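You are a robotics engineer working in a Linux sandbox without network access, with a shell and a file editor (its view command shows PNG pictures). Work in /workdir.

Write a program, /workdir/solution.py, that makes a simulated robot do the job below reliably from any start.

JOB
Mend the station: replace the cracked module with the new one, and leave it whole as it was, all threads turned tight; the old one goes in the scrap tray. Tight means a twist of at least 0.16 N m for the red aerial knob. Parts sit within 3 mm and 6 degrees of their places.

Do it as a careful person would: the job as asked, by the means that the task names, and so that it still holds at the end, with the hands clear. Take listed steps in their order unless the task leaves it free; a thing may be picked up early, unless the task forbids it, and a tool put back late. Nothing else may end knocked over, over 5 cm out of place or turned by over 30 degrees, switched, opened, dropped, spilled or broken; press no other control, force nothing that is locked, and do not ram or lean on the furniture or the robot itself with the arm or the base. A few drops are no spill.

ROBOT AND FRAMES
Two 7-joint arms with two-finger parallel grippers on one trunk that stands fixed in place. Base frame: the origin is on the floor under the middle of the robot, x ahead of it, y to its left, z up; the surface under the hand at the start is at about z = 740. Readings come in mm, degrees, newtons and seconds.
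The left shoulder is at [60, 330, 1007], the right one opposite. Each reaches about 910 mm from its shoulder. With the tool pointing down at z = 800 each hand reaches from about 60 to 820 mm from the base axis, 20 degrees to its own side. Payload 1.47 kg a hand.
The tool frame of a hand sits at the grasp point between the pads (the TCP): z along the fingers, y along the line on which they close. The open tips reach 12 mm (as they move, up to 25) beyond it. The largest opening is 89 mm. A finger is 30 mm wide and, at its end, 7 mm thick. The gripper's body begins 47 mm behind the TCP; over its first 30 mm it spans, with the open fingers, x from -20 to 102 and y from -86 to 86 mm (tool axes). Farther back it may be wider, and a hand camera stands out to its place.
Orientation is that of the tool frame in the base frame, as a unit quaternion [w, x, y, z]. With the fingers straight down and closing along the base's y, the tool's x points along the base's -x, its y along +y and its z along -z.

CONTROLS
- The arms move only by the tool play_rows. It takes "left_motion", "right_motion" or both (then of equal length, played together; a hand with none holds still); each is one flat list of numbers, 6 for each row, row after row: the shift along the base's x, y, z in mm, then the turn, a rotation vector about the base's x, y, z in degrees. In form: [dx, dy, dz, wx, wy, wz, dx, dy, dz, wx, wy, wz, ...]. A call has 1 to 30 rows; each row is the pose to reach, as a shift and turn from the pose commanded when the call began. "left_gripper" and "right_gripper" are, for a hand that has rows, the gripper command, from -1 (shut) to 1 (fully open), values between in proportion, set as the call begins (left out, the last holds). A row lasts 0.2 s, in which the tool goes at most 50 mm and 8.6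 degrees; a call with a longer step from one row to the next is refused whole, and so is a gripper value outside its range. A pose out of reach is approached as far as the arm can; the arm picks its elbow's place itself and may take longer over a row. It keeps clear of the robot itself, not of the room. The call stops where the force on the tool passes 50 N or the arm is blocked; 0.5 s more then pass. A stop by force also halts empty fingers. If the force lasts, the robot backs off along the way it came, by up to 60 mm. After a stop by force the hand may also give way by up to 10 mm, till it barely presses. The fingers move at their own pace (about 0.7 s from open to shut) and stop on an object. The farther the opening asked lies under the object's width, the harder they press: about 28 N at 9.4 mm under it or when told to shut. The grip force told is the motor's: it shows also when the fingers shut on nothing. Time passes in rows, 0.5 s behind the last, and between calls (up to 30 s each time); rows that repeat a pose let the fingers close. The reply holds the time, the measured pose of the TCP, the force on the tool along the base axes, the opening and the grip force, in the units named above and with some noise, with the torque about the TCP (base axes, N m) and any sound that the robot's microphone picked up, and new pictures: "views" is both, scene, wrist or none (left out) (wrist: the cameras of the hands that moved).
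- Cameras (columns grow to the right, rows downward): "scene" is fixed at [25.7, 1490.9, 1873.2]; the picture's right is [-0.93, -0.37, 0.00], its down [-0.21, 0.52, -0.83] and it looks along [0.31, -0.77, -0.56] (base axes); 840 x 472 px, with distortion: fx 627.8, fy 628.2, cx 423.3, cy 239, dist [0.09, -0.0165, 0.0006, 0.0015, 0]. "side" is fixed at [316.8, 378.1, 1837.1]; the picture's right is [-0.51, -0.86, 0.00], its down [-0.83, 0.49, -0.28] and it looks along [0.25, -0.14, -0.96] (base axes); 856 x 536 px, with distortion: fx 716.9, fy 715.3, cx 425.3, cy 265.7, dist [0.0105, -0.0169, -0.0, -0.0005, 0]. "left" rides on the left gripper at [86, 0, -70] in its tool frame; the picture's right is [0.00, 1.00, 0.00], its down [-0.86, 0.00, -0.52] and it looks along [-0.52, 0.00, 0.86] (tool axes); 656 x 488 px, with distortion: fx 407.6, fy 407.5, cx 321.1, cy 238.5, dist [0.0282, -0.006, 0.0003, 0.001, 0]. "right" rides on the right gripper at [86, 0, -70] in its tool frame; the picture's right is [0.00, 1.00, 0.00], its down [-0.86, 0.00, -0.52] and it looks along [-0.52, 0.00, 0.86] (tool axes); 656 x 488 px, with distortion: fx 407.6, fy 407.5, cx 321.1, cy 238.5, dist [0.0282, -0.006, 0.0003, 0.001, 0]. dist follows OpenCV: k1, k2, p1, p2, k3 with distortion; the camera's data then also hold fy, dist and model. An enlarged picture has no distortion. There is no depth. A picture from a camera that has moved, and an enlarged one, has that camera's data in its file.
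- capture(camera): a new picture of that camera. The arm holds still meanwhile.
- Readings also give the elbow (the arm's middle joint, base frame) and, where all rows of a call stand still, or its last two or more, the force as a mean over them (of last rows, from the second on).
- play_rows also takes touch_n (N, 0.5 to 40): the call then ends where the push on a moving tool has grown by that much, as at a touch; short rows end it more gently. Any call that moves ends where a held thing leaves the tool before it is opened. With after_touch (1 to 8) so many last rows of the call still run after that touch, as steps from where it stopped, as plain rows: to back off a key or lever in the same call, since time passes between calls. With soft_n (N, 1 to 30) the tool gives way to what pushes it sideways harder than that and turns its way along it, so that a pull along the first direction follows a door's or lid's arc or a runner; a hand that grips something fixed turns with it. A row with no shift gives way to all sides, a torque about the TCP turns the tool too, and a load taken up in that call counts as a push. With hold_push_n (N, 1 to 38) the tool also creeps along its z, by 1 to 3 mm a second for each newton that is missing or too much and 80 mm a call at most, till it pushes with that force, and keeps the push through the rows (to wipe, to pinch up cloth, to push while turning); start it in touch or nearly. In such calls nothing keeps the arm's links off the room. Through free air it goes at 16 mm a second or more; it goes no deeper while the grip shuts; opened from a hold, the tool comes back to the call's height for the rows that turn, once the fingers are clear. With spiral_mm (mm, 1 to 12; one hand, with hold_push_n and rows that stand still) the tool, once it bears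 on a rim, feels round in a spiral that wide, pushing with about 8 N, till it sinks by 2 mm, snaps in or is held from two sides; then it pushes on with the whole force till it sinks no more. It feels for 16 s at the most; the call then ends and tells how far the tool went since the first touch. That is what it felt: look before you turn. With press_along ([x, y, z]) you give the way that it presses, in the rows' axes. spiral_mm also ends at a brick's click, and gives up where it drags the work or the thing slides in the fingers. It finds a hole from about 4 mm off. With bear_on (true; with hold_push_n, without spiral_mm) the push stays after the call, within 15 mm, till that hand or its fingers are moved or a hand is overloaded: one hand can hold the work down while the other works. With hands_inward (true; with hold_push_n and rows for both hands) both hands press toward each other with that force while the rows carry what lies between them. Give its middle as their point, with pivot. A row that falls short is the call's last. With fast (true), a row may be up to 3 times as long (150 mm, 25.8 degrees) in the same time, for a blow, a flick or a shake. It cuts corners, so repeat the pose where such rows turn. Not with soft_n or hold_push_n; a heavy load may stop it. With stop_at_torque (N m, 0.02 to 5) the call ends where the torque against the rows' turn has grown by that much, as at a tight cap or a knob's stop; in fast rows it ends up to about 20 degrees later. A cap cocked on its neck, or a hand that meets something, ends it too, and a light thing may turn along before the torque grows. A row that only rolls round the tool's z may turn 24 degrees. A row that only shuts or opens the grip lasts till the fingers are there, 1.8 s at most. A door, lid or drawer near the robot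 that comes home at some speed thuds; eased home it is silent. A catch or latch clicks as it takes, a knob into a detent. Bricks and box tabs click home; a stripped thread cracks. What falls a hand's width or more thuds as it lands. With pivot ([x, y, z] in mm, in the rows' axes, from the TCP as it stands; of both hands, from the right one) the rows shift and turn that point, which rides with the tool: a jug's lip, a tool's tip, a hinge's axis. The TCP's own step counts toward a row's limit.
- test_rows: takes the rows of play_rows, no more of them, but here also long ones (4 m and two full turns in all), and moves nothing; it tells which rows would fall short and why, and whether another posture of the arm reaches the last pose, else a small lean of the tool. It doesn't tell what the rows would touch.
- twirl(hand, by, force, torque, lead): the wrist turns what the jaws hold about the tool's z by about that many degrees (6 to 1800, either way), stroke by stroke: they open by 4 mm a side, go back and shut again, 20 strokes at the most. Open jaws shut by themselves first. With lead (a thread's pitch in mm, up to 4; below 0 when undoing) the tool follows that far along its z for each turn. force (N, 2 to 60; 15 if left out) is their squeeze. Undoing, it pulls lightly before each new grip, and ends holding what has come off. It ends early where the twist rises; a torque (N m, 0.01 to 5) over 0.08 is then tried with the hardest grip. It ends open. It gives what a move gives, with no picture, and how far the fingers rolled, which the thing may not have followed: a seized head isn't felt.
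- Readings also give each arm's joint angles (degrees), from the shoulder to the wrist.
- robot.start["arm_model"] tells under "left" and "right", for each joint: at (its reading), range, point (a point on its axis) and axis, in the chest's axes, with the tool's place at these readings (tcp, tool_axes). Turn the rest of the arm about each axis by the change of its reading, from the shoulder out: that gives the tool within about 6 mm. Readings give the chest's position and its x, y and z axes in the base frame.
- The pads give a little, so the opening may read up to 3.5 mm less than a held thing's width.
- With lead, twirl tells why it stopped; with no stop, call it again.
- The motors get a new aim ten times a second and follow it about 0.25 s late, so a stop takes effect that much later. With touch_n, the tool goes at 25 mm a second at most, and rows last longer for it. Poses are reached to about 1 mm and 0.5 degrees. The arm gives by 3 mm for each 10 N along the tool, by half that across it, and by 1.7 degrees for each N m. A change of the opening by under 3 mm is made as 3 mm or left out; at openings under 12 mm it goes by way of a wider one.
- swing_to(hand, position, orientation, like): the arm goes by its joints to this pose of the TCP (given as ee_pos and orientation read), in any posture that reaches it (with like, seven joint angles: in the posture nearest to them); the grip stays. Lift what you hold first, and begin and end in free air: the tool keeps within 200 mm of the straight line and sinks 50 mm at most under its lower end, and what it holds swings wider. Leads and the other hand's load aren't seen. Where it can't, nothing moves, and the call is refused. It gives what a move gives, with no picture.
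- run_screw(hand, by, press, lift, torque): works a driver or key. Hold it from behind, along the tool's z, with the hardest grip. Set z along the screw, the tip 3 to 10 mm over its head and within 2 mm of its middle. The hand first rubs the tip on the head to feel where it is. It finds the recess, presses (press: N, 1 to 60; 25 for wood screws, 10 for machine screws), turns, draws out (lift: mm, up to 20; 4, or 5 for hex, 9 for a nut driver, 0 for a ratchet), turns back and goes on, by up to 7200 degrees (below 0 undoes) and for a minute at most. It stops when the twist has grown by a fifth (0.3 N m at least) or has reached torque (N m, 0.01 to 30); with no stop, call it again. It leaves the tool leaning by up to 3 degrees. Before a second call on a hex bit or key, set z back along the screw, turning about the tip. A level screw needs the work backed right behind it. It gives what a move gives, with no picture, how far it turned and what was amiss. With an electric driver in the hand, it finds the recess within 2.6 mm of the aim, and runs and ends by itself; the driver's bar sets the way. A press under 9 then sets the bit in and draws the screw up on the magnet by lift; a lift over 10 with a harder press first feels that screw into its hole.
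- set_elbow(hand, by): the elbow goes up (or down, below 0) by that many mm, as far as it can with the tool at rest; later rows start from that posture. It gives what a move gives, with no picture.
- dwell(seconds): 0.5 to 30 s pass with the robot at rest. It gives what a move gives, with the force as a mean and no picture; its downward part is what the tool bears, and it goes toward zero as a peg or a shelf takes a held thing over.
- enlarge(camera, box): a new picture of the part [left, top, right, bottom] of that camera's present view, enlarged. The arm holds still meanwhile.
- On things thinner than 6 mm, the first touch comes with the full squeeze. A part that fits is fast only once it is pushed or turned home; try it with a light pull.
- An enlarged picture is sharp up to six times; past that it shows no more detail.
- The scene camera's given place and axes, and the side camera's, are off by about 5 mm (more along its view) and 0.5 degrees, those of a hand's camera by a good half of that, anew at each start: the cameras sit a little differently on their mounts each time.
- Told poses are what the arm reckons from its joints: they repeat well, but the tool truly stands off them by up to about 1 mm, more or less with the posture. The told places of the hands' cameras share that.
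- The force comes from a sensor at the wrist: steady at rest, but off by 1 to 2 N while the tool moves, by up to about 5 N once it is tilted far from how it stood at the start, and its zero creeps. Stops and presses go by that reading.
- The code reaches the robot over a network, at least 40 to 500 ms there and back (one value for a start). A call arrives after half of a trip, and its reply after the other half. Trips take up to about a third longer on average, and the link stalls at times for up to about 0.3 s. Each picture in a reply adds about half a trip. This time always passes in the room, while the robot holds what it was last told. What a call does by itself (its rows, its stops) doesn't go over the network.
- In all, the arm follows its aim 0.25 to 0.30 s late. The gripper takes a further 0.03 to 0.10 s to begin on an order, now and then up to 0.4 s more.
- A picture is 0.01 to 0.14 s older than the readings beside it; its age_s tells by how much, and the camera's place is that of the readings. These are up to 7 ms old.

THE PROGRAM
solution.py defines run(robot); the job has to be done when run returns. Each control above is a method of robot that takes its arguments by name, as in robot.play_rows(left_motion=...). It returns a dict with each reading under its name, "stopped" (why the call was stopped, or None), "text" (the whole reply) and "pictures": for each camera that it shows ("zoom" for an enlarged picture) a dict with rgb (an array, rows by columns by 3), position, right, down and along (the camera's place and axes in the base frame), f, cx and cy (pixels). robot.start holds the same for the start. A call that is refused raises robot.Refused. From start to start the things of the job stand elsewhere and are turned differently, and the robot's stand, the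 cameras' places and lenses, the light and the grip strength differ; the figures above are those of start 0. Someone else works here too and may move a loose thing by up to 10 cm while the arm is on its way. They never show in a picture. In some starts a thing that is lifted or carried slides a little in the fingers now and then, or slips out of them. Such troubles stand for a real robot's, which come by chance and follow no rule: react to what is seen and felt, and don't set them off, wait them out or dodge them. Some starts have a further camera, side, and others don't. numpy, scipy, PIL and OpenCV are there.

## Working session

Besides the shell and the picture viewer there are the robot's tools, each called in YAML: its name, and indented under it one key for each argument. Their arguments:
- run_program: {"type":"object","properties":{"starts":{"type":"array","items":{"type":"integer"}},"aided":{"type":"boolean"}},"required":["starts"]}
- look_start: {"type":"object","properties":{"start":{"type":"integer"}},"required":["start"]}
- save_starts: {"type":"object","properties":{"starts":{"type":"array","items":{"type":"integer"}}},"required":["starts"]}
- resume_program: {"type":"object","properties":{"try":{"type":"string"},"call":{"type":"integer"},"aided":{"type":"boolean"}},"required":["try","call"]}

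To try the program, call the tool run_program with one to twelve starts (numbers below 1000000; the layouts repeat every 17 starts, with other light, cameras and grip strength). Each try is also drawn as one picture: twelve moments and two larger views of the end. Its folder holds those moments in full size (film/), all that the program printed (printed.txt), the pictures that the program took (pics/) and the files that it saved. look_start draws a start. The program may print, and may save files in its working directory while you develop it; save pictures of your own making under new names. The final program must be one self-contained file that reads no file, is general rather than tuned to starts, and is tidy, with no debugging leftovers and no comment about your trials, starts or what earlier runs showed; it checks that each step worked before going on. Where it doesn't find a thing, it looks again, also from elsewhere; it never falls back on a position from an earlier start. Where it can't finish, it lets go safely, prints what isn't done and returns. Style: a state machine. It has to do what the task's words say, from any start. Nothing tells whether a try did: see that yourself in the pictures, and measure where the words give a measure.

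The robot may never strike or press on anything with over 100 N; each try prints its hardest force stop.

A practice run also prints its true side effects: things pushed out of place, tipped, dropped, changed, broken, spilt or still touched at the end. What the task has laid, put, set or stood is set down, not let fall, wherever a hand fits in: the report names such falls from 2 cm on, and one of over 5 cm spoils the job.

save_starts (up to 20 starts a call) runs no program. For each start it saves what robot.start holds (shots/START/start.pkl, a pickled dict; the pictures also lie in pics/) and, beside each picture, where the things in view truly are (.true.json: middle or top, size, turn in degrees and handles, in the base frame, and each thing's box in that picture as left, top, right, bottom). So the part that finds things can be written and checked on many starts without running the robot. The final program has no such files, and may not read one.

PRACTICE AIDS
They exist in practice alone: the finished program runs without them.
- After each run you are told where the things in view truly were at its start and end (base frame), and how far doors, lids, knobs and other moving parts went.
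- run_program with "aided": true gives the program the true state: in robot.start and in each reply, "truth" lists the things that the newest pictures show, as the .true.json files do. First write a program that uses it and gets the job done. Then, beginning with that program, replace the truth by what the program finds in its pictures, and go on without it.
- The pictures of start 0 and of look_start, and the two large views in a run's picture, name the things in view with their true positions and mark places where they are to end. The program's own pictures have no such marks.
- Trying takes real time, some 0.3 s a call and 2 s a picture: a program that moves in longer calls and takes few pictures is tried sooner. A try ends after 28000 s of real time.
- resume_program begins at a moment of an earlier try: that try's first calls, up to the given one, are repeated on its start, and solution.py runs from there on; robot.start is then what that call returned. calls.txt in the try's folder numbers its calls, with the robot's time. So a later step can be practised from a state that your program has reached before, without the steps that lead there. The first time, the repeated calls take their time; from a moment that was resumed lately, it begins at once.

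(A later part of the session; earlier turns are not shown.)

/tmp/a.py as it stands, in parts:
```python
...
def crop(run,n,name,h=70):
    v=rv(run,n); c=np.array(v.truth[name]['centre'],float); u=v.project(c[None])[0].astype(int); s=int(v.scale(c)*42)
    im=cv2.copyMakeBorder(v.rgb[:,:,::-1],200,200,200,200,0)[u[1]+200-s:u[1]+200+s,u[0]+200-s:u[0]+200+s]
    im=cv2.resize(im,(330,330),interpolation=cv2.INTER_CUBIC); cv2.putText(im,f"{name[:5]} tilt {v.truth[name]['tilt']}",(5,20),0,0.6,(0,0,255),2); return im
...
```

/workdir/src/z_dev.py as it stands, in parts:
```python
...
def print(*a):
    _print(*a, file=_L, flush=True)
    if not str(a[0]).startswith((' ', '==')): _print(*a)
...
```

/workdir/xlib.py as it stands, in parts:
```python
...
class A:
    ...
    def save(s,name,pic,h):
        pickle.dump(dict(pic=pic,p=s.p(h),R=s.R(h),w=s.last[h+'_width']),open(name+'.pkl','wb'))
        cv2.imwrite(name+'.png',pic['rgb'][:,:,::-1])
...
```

run_program:
  starts: [318,319,320,321,322,323,324,325,326,327,328,329]
  aided: false

```text
start 318: the program ran to its end; ended at 875 s after 338 calls; force stops 0; side effects: none; picture: runs/054_start318/film.png
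truly, at the start (base frame, mm): station stand middle [588.0, 191.0, 840.0], turned -106.0 degrees; engine module middle [588.0, 191.0, 795.0], turned -106.0 degrees; new module middle [434.0, 4.0, 766.0], turned 178.0 degrees; habitat ring middle [588.0, 191.0, 860.0], turned -106.0 degrees; crew module middle [588.0, 191.0, 889.0], turned -106.0 degrees; solar array middle [588.0, 191.0, 912.0], turned -107.0 degrees; red aerial knob middle [588.0, 191.0, 938.0], turned -106.0 degrees; cracked module middle [588.0, 191.0, 826.0], turned -106.0 degrees; scrap tray top [570.0, -149.0, 752.0], turned -90.0 degrees; scrap tray middle [570.0, -149.0, 761.0], turned -90.0 degrees
truly, at the end (base frame, mm): station stand middle [588.0, 191.0, 840.0], turned -107.0 degrees; engine module middle [588.0, 191.0, 795.0], turned -107.0 degrees; new module middle [588.0, 191.0, 826.0], turned 178.0 degrees; habitat ring middle [588.0, 191.0, 859.0], turned -107.0 degrees; crew module middle [588.0, 191.0, 889.0], turned -106.0 degrees; solar array middle [588.0, 191.0, 912.0], turned -107.0 degrees; red aerial knob middle [588.0, 191.0, 938.0], turned 102.0 degrees; cracked module middle [571.0, -151.0, 772.0], turned -105.0 degrees; scrap tray top [570.0, -149.0, 752.0], turned -90.0 degrees
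The knob is turned to 0.27 N m
The station is mended

start 319: the program ran to its end; ended at 850 s after 358 calls; force stops 0; side effects: none; picture: runs/054_start319/film.png
truly, at the start (base frame, mm): station stand middle [595.0, -5.0, 840.0], turned -141.0 degrees; engine module middle [595.0, -5.0, 795.0], turned -141.0 degrees; new module middle [456.0, -96.0, 768.0], turned 69.0 degrees; habitat ring middle [595.0, -5.0, 860.0], turned -141.0 degrees; crew module middle [595.0, -5.0, 889.0], turned -141.0 degrees; solar array middle [595.0, -5.0, 912.0], turned -141.0 degrees; red aerial knob middle [595.0, -5.0, 938.0], turned -141.0 degrees; cracked module middle [595.0, -5.0, 826.0], turned -141.0 degrees; scrap tray top [556.0, -177.0, 752.0], turned -94.0 degrees; scrap tray middle [556.0, -177.0, 761.0], turned -94.0 degrees
truly, at the end (base frame, mm): station stand middle [596.0, -5.0, 840.0], turned -142.0 degrees; engine module middle [596.0, -5.0, 795.0], turned -142.0 degrees; new module middle [596.0, -5.0, 826.0], turned 98.0 degrees; habitat ring middle [596.0, -5.0, 859.0], turned -142.0 degrees; crew module middle [596.0, -5.0, 889.0], turned -146.0 degrees; solar array middle [596.0, -5.0, 912.0], turned -142.0 degrees; red aerial knob middle [596.0, -5.0, 938.0], turned 51.0 degrees; cracked module middle [557.0, -178.0, 772.0], turned -141.0 degrees; scrap tray top [557.0, -177.0, 752.0], turned -94.0 degrees
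The knob is turned to 0.27 N m
The station is mended

start 320: the program ran to its end; ended at 865 s after 345 calls; force stops 0; side effects: none; picture: runs/054_start320/film.png
truly, at the start (base frame, mm): station stand middle [690.0, 64.0, 840.0], turned -117.0 degrees; engine module middle [690.0, 64.0, 795.0], turned -117.0 degrees; new module middle [421.0, -22.0, 760.0], turned -2.0 degrees; habitat ring middle [690.0, 64.0, 860.0], turned -117.0 degrees; crew module middle [690.0, 64.0, 889.0], turned -117.0 degrees; solar array middle [690.0, 64.0, 912.0], turned -117.0 degrees; red aerial knob middle [690.0, 64.0, 938.0], turned -117.0 degrees; cracked module middle [690.0, 64.0, 826.0], turned -117.0 degrees; scrap tray top [625.0, -190.0, 752.0], turned -90.0 degrees
truly, at the end (base frame, mm): station stand middle [690.0, 65.0, 840.0], turned -117.0 degrees; engine module middle [690.0, 65.0, 795.0], turned -117.0 degrees; new module middle [690.0, 64.0, 826.0], turned -5.0 degrees; habitat ring middle [690.0, 64.0, 859.0], turned -117.0 degrees; crew module middle [690.0, 65.0, 889.0], turned -125.0 degrees; solar array middle [690.0, 64.0, 912.0], turned -118.0 degrees; red aerial knob middle [690.0, 65.0, 938.0], turned -146.0 degrees; cracked module middle [625.0, -190.0, 772.0], turned -116.0 degrees; scrap tray top [625.0, -190.0, 752.0], turned -90.0 degrees
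The knob is turned to 0.27 N m
The station is mended

start 321: the program ran to its end; ended at 762 s after 352 calls; force stops 0; side effects: none; picture: runs/054_start321/film.png
truly, at the start (base frame, mm): station stand middle [606.0, 2.0, 840.0], turned -87.0 degrees; engine module middle [606.0, 2.0, 795.0], turned -87.0 degrees; new module middle [574.0, 147.0, 768.0], turned 130.0 degrees; habitat ring middle [606.0, 2.0, 859.0], turned -87.0 degrees; crew module middle [606.0, 2.0, 889.0], turned -87.0 degrees; solar array middle [606.0, 2.0, 912.0], turned -87.0 degrees; red aerial knob middle [606.0, 2.0, 938.0], turned -87.0 degrees; cracked module middle [606.0, 2.0, 826.0], turned -87.0 degrees; scrap tray top [516.0, -177.0, 752.0], turned 175.0 degrees; scrap tray middle [516.0, -177.0, 761.0], turned 175.0 degrees
truly, at the end (base frame, mm): station stand middle [606.0, 2.0, 840.0], turned -86.0 degrees; engine module middle [606.0, 2.0, 795.0], turned -86.0 degrees; new module middle [606.0, 2.0, 826.0], turned 130.0 degrees; habitat ring middle [606.0, 2.0, 859.0], turned -87.0 degrees; crew module middle [606.0, 2.0, 889.0], turned -83.0 degrees; solar array middle [607.0, 2.0, 912.0], turned -87.0 degrees; red aerial knob middle [606.0, 2.0, 938.0], turned 25.0 degrees; cracked module middle [516.0, -178.0, 772.0], turned -87.0 degrees; scrap tray top [516.0, -177.0, 752.0], turned 175.0 degrees
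The knob is turned to 0.27 N m
The station is mended

start 322: the program ran to its end; ended at 831 s after 376 calls; force stops 0; side effects: none; picture: runs/054_start322/film.png
truly, at the start (base frame, mm): station stand middle [661.0, 163.0, 840.0], turned -74.0 degrees; engine module middle [661.0, 163.0, 795.0], turned -74.0 degrees; new module middle [486.0, -118.0, 765.0], turned -30.0 degrees; habitat ring middle [661.0, 163.0, 860.0], turned -74.0 degrees; crew module middle [661.0, 163.0, 889.0], turned -74.0 degrees; solar array middle [661.0, 163.0, 912.0], turned -74.0 degrees; red aerial knob middle [661.0, 163.0, 938.0], turned -74.0 degrees; cracked module middle [661.0, 163.0, 826.0], turned -74.0 degrees; scrap tray top [601.0, -159.0, 752.0], turned 0.0 degrees
truly, at the end (base frame, mm): station stand middle [661.0, 163.0, 840.0], turned -75.0 degrees; engine module middle [661.0, 163.0, 795.0], turned -75.0 degrees; new module middle [661.0, 163.0, 826.0], turned -1.0 degrees; habitat ring middle [661.0, 164.0, 859.0], turned -75.0 degrees; crew module middle [661.0, 163.0, 889.0], turned -75.0 degrees; solar array middle [661.0, 164.0, 912.0], turned -75.0 degrees; red aerial knob middle [661.0, 163.0, 938.0], turned -26.0 degrees; cracked module middle [601.0, -159.0, 772.0], turned -80.0 degrees; scrap tray top [601.0, -159.0, 752.0], turned 0.0 degrees
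Setback in park: the aerial knob has slipped out of the fingers
The knob is turned to 0.27 N m
The station is mended

start 323: the program ran to its end; ended at 787 s after 337 calls; force stops 0; side effects: none; picture: runs/054_start323/film.png
truly, at the start (base frame, mm): station stand middle [615.0, 271.0, 840.0], turned -93.0 degrees; engine module middle [615.0, 271.0, 795.0], turned -93.0 degrees; new module middle [461.0, 125.0, 768.0], turned -102.0 degrees; habitat ring middle [615.0, 271.0, 860.0], turned -93.0 degrees; crew module middle [615.0, 271.0, 889.0], turned -93.0 degrees; solar array middle [615.0, 271.0, 912.0], turned -93.0 degrees; red aerial knob middle [615.0, 271.0, 938.0], turned -93.0 degrees; cracked module middle [615.0, 271.0, 826.0], turned -93.0 degrees; scrap tray top [569.0, -29.0, 752.0], turned -90.0 degrees
truly, at the end (base frame, mm): station stand middle [615.0, 271.0, 840.0], turned -93.0 degrees; engine module middle [615.0, 271.0, 795.0], turned -93.0 degrees; new module middle [615.0, 271.0, 826.0], turned -103.0 degrees; habitat ring middle [615.0, 271.0, 859.0], turned -93.0 degrees; crew module middle [615.0, 271.0, 889.0], turned -93.0 degrees; solar array middle [615.0, 272.0, 912.0], turned -93.0 degrees; red aerial knob middle [615.0, 271.0, 938.0], turned -50.0 degrees; cracked module middle [568.0, -30.0, 772.0], turned -93.0 degrees; scrap tray top [569.0, -29.0, 752.0], turned -90.0 degrees
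The knob is turned to 0.27 N m
The station is mended

start 324: the program ran to its end; ended at 736 s after 343 calls; force stops 0; side effects: none; picture: runs/054_start324/film.png
truly, at the start (base frame, mm): station stand middle [561.0, 235.0, 840.0], turned -134.0 degrees; engine module middle [561.0, 235.0, 795.0], turned -134.0 degrees; new module middle [567.0, -20.0, 768.0], turned 91.0 degrees; habitat ring middle [561.0, 235.0, 859.0], turned -134.0 degrees; crew module middle [561.0, 235.0, 889.0], turned -134.0 degrees; solar array middle [561.0, 235.0, 912.0], turned -134.0 degrees; red aerial knob middle [561.0, 235.0, 938.0], turned -134.0 degrees; cracked module middle [561.0, 235.0, 826.0], turned -134.0 degrees; scrap tray top [566.0, -143.0, 752.0], turned -91.0 degrees; scrap tray middle [566.0, -143.0, 761.0], turned -91.0 degrees
truly, at the end (base frame, mm): station stand middle [561.0, 235.0, 840.0], turned -134.0 degrees; new module middle [562.0, 235.0, 826.0], turned 91.0 degrees; habitat ring middle [561.0, 236.0, 859.0], turned -135.0 degrees; crew module middle [562.0, 235.0, 889.0], turned -135.0 degrees; solar array middle [562.0, 235.0, 912.0], turned -135.0 degrees; red aerial knob middle [561.0, 235.0, 938.0], turned 103.0 degrees; cracked module middle [567.0, -143.0, 772.0], turned -43.0 degrees; scrap tray top [566.0, -143.0, 752.0], turned -91.0 degrees
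The knob is turned to 0.27 N m
The station is mended

start 325: the program ran to its end; ended at 900 s after 367 calls; force stops 0; side effects: none; picture: runs/054_start325/film.png
truly, at the start (base frame, mm): station stand middle [550.0, 320.0, 840.0], turned -67.0 degrees; engine module middle [550.0, 320.0, 795.0], turned -67.0 degrees; new module middle [379.0, 34.0, 760.0], turned -33.0 degrees; habitat ring middle [550.0, 320.0, 859.0], turned -67.0 degrees; crew module middle [550.0, 320.0, 889.0], turned -67.0 degrees; solar array middle [550.0, 320.0, 912.0], turned -67.0 degrees; red aerial knob middle [550.0, 320.0, 938.0], turned -67.0 degrees; cracked module middle [550.0, 320.0, 826.0], turned -67.0 degrees; scrap tray top [571.0, -12.0, 752.0], turned -88.0 degrees; scrap tray middle [571.0, -12.0, 761.0], turned -88.0 degrees; station board middle [595.0, 279.0, 744.0], turned -88.0 degrees
truly, at the end (base frame, mm): station stand middle [550.0, 320.0, 840.0], turned -67.0 degrees; new module middle [551.0, 320.0, 826.0], turned -33.0 degrees; habitat ring middle [551.0, 320.0, 859.0], turned -67.0 degrees; crew module middle [551.0, 320.0, 889.0], turned -68.0 degrees; solar array middle [551.0, 320.0, 912.0], turned -67.0 degrees; red aerial knob middle [550.0, 320.0, 938.0], turned 118.0 degrees; cracked module middle [571.0, -12.0, 772.0], turned -67.0 degrees; scrap tray top [571.0, -12.0, 752.0], turned -88.0 degrees
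Setback in fetch_for_rod: the habitat ring is not where it was
The knob is turned to 0.27 N m
The station is mended

start 326: the program ran to its end; ended at 769 s after 361 calls; force stops 0; side effects: none; picture: runs/054_start326/film.png
truly, at the start (base frame, mm): station stand middle [606.0, 121.0, 840.0], turned -67.0 degrees; engine module middle [606.0, 121.0, 795.0], turned -67.0 degrees; new module middle [477.0, -34.0, 765.0], turned 28.0 degrees; habitat ring middle [606.0, 121.0, 859.0], turned -67.0 degrees; crew module middle [606.0, 121.0, 889.0], turned -67.0 degrees; solar array middle [606.0, 121.0, 912.0], turned -67.0 degrees; red aerial knob middle [606.0, 121.0, 938.0], turned -67.0 degrees; cracked module middle [606.0, 121.0, 826.0], turned -67.0 degrees; scrap tray top [621.0, -122.0, 752.0], turned -87.0 degrees
truly, at the end (base frame, mm): station stand middle [606.0, 120.0, 840.0], turned -68.0 degrees; engine module middle [606.0, 120.0, 795.0], turned -68.0 degrees; new module middle [606.0, 119.0, 826.0], turned 26.0 degrees; habitat ring middle [605.0, 119.0, 859.0], turned -68.0 degrees; crew module middle [605.0, 119.0, 889.0], turned -57.0 degrees; solar array middle [606.0, 119.0, 912.0], turned -69.0 degrees; red aerial knob middle [606.0, 120.0, 938.0], turned -11.0 degrees; cracked module middle [621.0, -123.0, 772.0], turned -66.0 degrees; scrap tray top [621.0, -123.0, 752.0], turned -87.0 degrees
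The knob is turned to 0.27 N m
The station is mended

start 327: the program ran to its end; ended at 912 s after 362 calls; force stops 0; side effects: none; picture: runs/054_start327/film.png
truly, at the start (base frame, mm): station stand middle [592.0, 94.0, 840.0], turned -68.0 degrees; engine module middle [592.0, 94.0, 795.0], turned -68.0 degrees; new module middle [527.0, -53.0, 768.0], turned 99.0 degrees; habitat ring middle [592.0, 94.0, 860.0], turned -68.0 degrees; crew module middle [592.0, 94.0, 889.0], turned -68.0 degrees; solar array middle [592.0, 94.0, 912.0], turned -68.0 degrees; red aerial knob middle [592.0, 94.0, 938.0], turned -68.0 degrees; cracked module middle [592.0, 94.0, 826.0], turned -68.0 degrees; scrap tray top [551.0, -171.0, 752.0], turned -90.0 degrees; scrap tray middle [551.0, -171.0, 761.0], turned -90.0 degrees
truly, at the end (base frame, mm): station stand middle [591.0, 94.0, 840.0], turned -69.0 degrees; engine module middle [591.0, 94.0, 795.0], turned -69.0 degrees; new module middle [591.0, 94.0, 826.0], turned 113.0 degrees; habitat ring middle [591.0, 94.0, 859.0], turned -69.0 degrees; crew module middle [592.0, 94.0, 889.0], turned -68.0 degrees; solar array middle [592.0, 94.0, 912.0], turned -69.0 degrees; red aerial knob middle [591.0, 94.0, 938.0], turned 30.0 degrees; cracked module middle [551.0, -174.0, 772.0], turned -68.0 degrees; scrap tray top [551.0, -171.0, 752.0], turned -90.0 degrees
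The knob is turned to 0.27 N m
The station is mended

start 328: the program ran to its end; ended at 875 s after 377 calls; force stops 0; side effects: none; picture: runs/054_start328/film.png
truly, at the start (base frame, mm): station stand middle [640.0, 268.0, 840.0], turned -46.0 degrees; engine module middle [640.0, 268.0, 795.0], turned -46.0 degrees; new module middle [504.0, 54.0, 768.0], turned 141.0 degrees; habitat ring middle [640.0, 268.0, 859.0], turned -46.0 degrees; crew module middle [640.0, 268.0, 889.0], turned -46.0 degrees; solar array middle [640.0, 268.0, 912.0], turned -46.0 degrees; red aerial knob middle [640.0, 268.0, 938.0], turned -46.0 degrees; cracked module middle [640.0, 268.0, 826.0], turned -46.0 degrees; scrap tray top [609.0, -111.0, 752.0], turned -92.0 degrees
truly, at the end (base frame, mm): station stand middle [641.0, 268.0, 840.0], turned -46.0 degrees; engine module middle [641.0, 268.0, 795.0], turned -46.0 degrees; new module middle [641.0, 268.0, 826.0], turned 141.0 degrees; habitat ring middle [641.0, 268.0, 859.0], turned -46.0 degrees; crew module middle [641.0, 268.0, 889.0], turned -47.0 degrees; solar array middle [641.0, 268.0, 912.0], turned -46.0 degrees; red aerial knob middle [641.0, 268.0, 938.0], turned 107.0 degrees; cracked module middle [609.0, -111.0, 772.0], turned -45.0 degrees; scrap tray top [609.0, -112.0, 752.0], turned -92.0 degrees
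Setback in fetch_for_rod: the solar array is not where it was
The knob is turned to 0.27 N m
The station is mended

start 329: the program ran to its end; ended at 824 s after 364 calls; force stops 0; side effects: none; picture: runs/054_start329/film.png
truly, at the start (base frame, mm): station stand middle [563.0, 133.0, 840.0], turned -47.0 degrees; engine module middle [563.0, 133.0, 795.0], turned -47.0 degrees; new module middle [608.0, -1.0, 768.0], turned 78.0 degrees; habitat ring middle [563.0, 133.0, 859.0], turned -47.0 degrees; crew module middle [563.0, 133.0, 889.0], turned -47.0 degrees; solar array middle [563.0, 133.0, 912.0], turned -47.0 degrees; red aerial knob middle [563.0, 133.0, 938.0], turned -47.0 degrees; cracked module middle [563.0, 133.0, 826.0], turned -47.0 degrees; scrap tray top [621.0, -181.0, 752.0], turned -88.0 degrees; scrap tray middle [621.0, -181.0, 761.0], turned -88.0 degrees
truly, at the end (base frame, mm): station stand middle [563.0, 134.0, 840.0], turned -46.0 degrees; engine module middle [564.0, 134.0, 795.0], turned -46.0 degrees; new module middle [564.0, 134.0, 826.0], turned 78.0 degrees; habitat ring middle [564.0, 134.0, 859.0], turned -46.0 degrees; crew module middle [563.0, 134.0, 889.0], turned -46.0 degrees; solar array middle [563.0, 134.0, 912.0], turned -46.0 degrees; red aerial knob middle [563.0, 134.0, 938.0], turned 97.0 degrees; cracked module middle [621.0, -181.0, 772.0], turned -46.0 degrees; scrap tray top [621.0, -181.0, 752.0], turned -88.0 degrees
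The knob is turned to 0.27 N m
The station is mended
```

```bash
cd /workdir; cat > sheet54.py <<'E'
import glob,json,numpy as np
from PIL import Image,ImageDraw
def pics(s): return sorted(glob.glob(f'runs/054_start{s}/pics/*_left.png'))
rows=[]
for s,a in ((322,9),(325,27),(328,36)):
    P=pics(s); print(s,len(P)); rows.append([(s,p) for p in P[a:a+8]])
W,H=200,149
im=Image.new('RGB',(8*W,3*H+2*200))
for r,row in enumerate(rows):
    for c,(s,p) in enumerate(row):
        t=Image.open(p).convert('RGB').resize((W,H)); ImageDraw.Draw(t).text((2,2),f'{s} {p[-12:-9]}',fill='yellow'); im.paste(t,(c*W,r*H))
for i,s in enumerate(range(318,330)):
    f=sorted(glob.glob(f'runs/054_start{s}/film/*'))
    t=Image.open(f'runs/054_start{s}/film.png').convert('RGB').crop((960,400,1280,600)).resize((266,166)); ImageDraw.Draw(t).text((200,2),str(s),fill='yellow'); im.paste(t,((i%6)*266,3*H+10+(i//6)*180))
im.save('sheet54.png')
E
python3 sheet54.py
```

```text
322 51
325 54
328 57
```

View /workdir/sheet54.png

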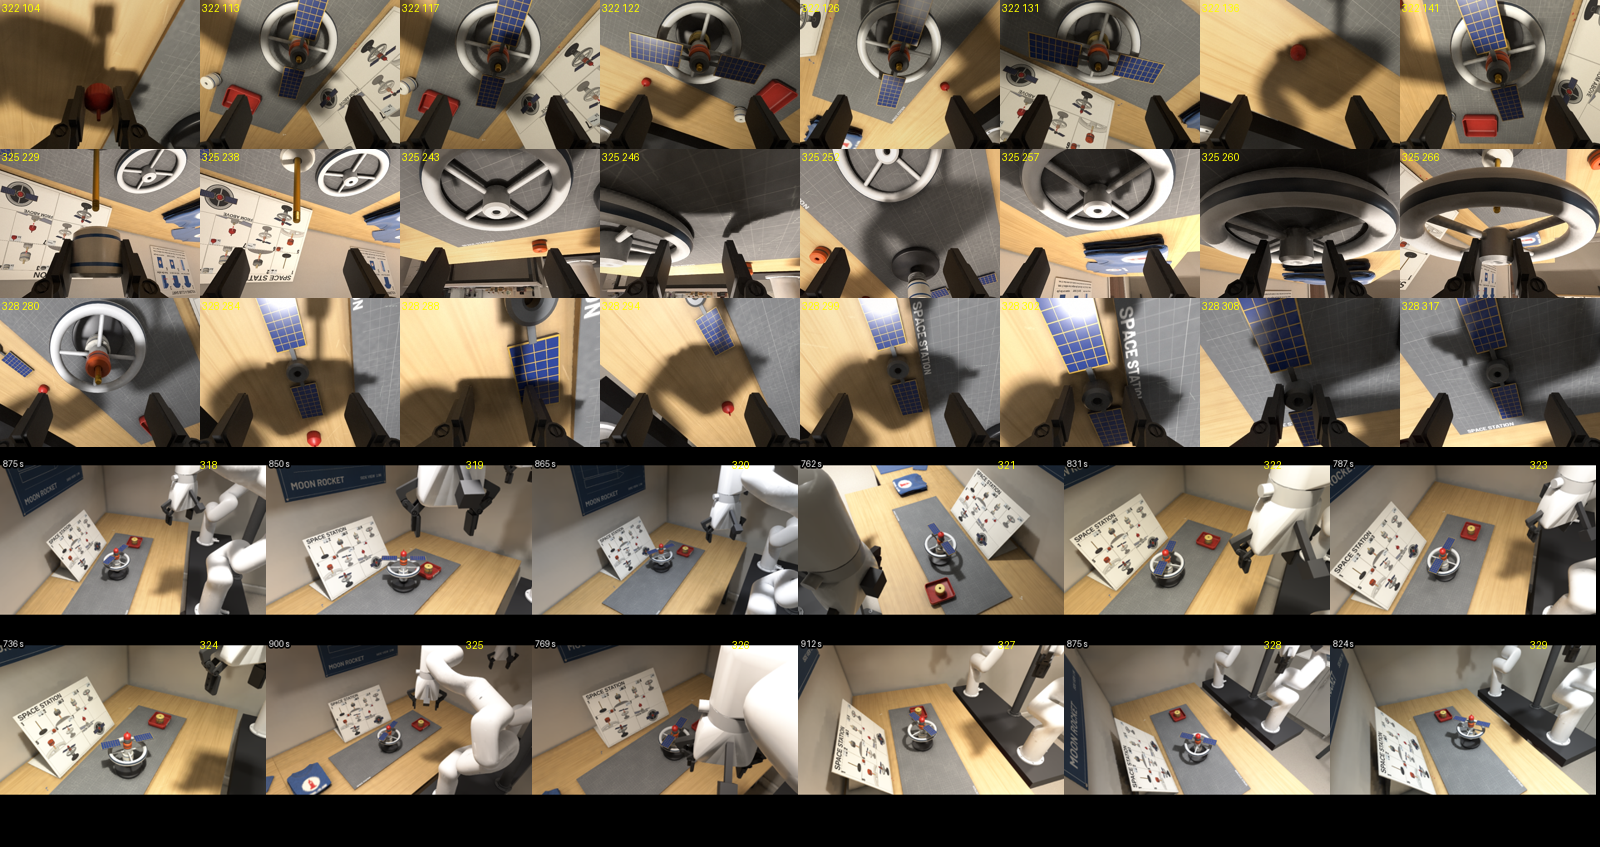

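run_program:
  starts: [330,331,332,333,334]
  aided: false

```text
start 330: the program ran to its end; ended at 829 s after 391 calls; force stops 0; side effects: none; picture: runs/055_start330/film.png
truly, at the start (base frame, mm): station stand middle [705.0, 106.0, 840.0], turned -106.0 degrees; engine module middle [705.0, 106.0, 795.0], turned -106.0 degrees; new module middle [606.0, -136.0, 768.0], turned -14.0 degrees; habitat ring middle [705.0, 106.0, 859.0], turned -106.0 degrees; crew module middle [705.0, 106.0, 889.0], turned -106.0 degrees; solar array middle [705.0, 106.0, 912.0], turned -106.0 degrees; red aerial knob middle [705.0, 106.0, 938.0], turned -106.0 degrees; cracked module middle [705.0, 106.0, 826.0], turned -106.0 degrees; scrap tray top [716.0, -242.0, 752.0], turned -87.0 degrees
truly, at the end (base frame, mm): station stand middle [704.0, 106.0, 840.0], turned -107.0 degrees; engine module middle [704.0, 106.0, 795.0], turned -107.0 degrees; new module middle [704.0, 106.0, 826.0], turned -1.0 degrees; habitat ring middle [704.0, 106.0, 859.0], turned -107.0 degrees; crew module middle [704.0, 106.0, 889.0], turned -107.0 degrees; solar array middle [704.0, 106.0, 912.0], turned -108.0 degrees; red aerial knob middle [704.0, 106.0, 938.0], turned 71.0 degrees; cracked module middle [713.0, -243.0, 772.0], turned -105.0 degrees; scrap tray top [716.0, -242.0, 752.0], turned -87.0 degrees
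The knob is turned to 0.27 N m
The station is mended

start 331: the program ran to its end; ended at 751 s after 345 calls; force stops 0; side effects: none; picture: runs/055_start331/film.png
truly, at the start (base frame, mm): station stand middle [568.0, 275.0, 840.0], turned -36.0 degrees; engine module middle [568.0, 275.0, 795.0], turned -36.0 degrees; new module middle [550.0, 113.0, 768.0], turned 134.0 degrees; habitat ring middle [568.0, 275.0, 860.0], turned -36.0 degrees; crew module middle [568.0, 275.0, 889.0], turned -36.0 degrees; solar array middle [568.0, 275.0, 912.0], turned -36.0 degrees; red aerial knob middle [568.0, 275.0, 938.0], turned -36.0 degrees; cracked module middle [568.0, 275.0, 826.0], turned -36.0 degrees; scrap tray top [575.0, -46.0, 752.0], turned -88.0 degrees; scrap tray middle [575.0, -46.0, 761.0], turned -88.0 degrees
truly, at the end (base frame, mm): station stand middle [569.0, 274.0, 840.0], turned -37.0 degrees; engine module middle [569.0, 274.0, 795.0], turned -37.0 degrees; new module middle [569.0, 274.0, 826.0], turned 134.0 degrees; habitat ring middle [569.0, 274.0, 859.0], turned -36.0 degrees; crew module middle [569.0, 274.0, 889.0], turned -36.0 degrees; solar array middle [569.0, 274.0, 912.0], turned -36.0 degrees; red aerial knob middle [569.0, 274.0, 938.0], turned 96.0 degrees; cracked module middle [576.0, -48.0, 772.0], turned -36.0 degrees; scrap tray top [575.0, -47.0, 752.0], turned -88.0 degrees
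The knob is turned to 0.27 N m
The station is mended

start 332: the program ran to its end; ended at 758 s after 359 calls; force stops 0; side effects: none; picture: runs/055_start332/film.png
truly, at the start (base frame, mm): station stand middle [709.0, 210.0, 840.0], turned -60.0 degrees; engine module middle [709.0, 210.0, 795.0], turned -60.0 degrees; new module middle [491.0, 62.0, 760.0], turned 45.0 degrees; habitat ring middle [709.0, 210.0, 860.0], turned -60.0 degrees; crew module middle [709.0, 210.0, 889.0], turned -60.0 degrees; solar array middle [709.0, 210.0, 912.0], turned -60.0 degrees; red aerial knob middle [709.0, 210.0, 938.0], turned -60.0 degrees; cracked module middle [709.0, 210.0, 826.0], turned -60.0 degrees; scrap tray top [634.0, -82.0, 752.0], turned -94.0 degrees
truly, at the end (base frame, mm): station stand middle [709.0, 210.0, 840.0], turned -61.0 degrees; engine module middle [709.0, 210.0, 795.0], turned -61.0 degrees; new module middle [710.0, 210.0, 826.0], turned 48.0 degrees; habitat ring middle [710.0, 210.0, 859.0], turned -61.0 degrees; crew module middle [710.0, 210.0, 889.0], turned -67.0 degrees; solar array middle [710.0, 210.0, 912.0], turned -61.0 degrees; red aerial knob middle [709.0, 210.0, 938.0], turned 104.0 degrees; cracked module middle [638.0, -79.0, 772.0], turned -63.0 degrees; scrap tray top [634.0, -82.0, 752.0], turned -94.0 degrees
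The knob is turned to 0.27 N m
The station is mended

start 333: the program ran to its end; ended at 855 s after 374 calls; force stops 0; side effects: none; picture: runs/055_start333/film.png
truly, at the start (base frame, mm): station stand middle [575.0, 126.0, 840.0], turned -81.0 degrees; engine module middle [575.0, 126.0, 795.0], turned -81.0 degrees; new module middle [435.0, -146.0, 765.0], turned 51.0 degrees; habitat ring middle [575.0, 126.0, 860.0], turned -81.0 degrees; crew module middle [575.0, 126.0, 889.0], turned -81.0 degrees; solar array middle [575.0, 126.0, 912.0], turned -81.0 degrees; red aerial knob middle [575.0, 126.0, 938.0], turned -81.0 degrees; cracked module middle [575.0, 126.0, 826.0], turned -81.0 degrees; scrap tray top [424.0, -11.0, 750.0], turned 75.0 degrees; scrap tray middle [423.0, -11.0, 759.0], turned 75.0 degrees
truly, at the end (base frame, mm): station stand middle [576.0, 126.0, 840.0], turned -81.0 degrees; new module middle [576.0, 126.0, 826.0], turned 52.0 degrees; habitat ring middle [576.0, 126.0, 859.0], turned -82.0 degrees; crew module middle [576.0, 126.0, 889.0], turned -82.0 degrees; solar array middle [576.0, 126.0, 912.0], turned -82.0 degrees; red aerial knob middle [576.0, 126.0, 938.0], turned -37.0 degrees; cracked module middle [425.0, -14.0, 770.0], turned -81.0 degrees; scrap tray top [424.0, -11.0, 750.0], turned 75.0 degrees
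The knob is turned to 0.27 N m
The station is mended

start 334: the program ran to its end; ended at 722 s after 354 calls; force stops 0; side effects: none; picture: runs/055_start334/film.png
truly, at the start (base frame, mm): station stand middle [610.0, 131.0, 840.0], turned -125.0 degrees; engine module middle [610.0, 131.0, 795.0], turned -125.0 degrees; new module middle [469.0, -138.0, 764.0], turned -69.0 degrees; habitat ring middle [610.0, 131.0, 859.0], turned -125.0 degrees; crew module middle [610.0, 131.0, 889.0], turned -125.0 degrees; solar array middle [610.0, 131.0, 912.0], turned -125.0 degrees; red aerial knob middle [610.0, 131.0, 938.0], turned -125.0 degrees; cracked module middle [610.0, 131.0, 826.0], turned -125.0 degrees; scrap tray top [604.0, -123.0, 752.0], turned 120.0 degrees; scrap tray middle [604.0, -123.0, 761.0], turned 120.0 degrees
truly, at the end (base frame, mm): station stand middle [611.0, 131.0, 840.0], turned -125.0 degrees; new module middle [611.0, 131.0, 826.0], turned -69.0 degrees; habitat ring middle [612.0, 131.0, 859.0], turned -125.0 degrees; crew module middle [611.0, 131.0, 889.0], turned -124.0 degrees; solar array middle [612.0, 131.0, 912.0], turned -125.0 degrees; red aerial knob middle [611.0, 131.0, 938.0], turned 17.0 degrees; cracked module middle [607.0, -122.0, 772.0], turned -125.0 degrees; scrap tray top [604.0, -123.0, 752.0], turned 120.0 degrees
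The knob is turned to 0.27 N m
The station is mended
```

```bash
cd /workdir && md5sum solution.py final_054.py
```

```text
605f071ba743f6a23e51ea004f2bfc6e  solution.py
605f071ba743f6a23e51ea004f2bfc6e  final_054.py
```

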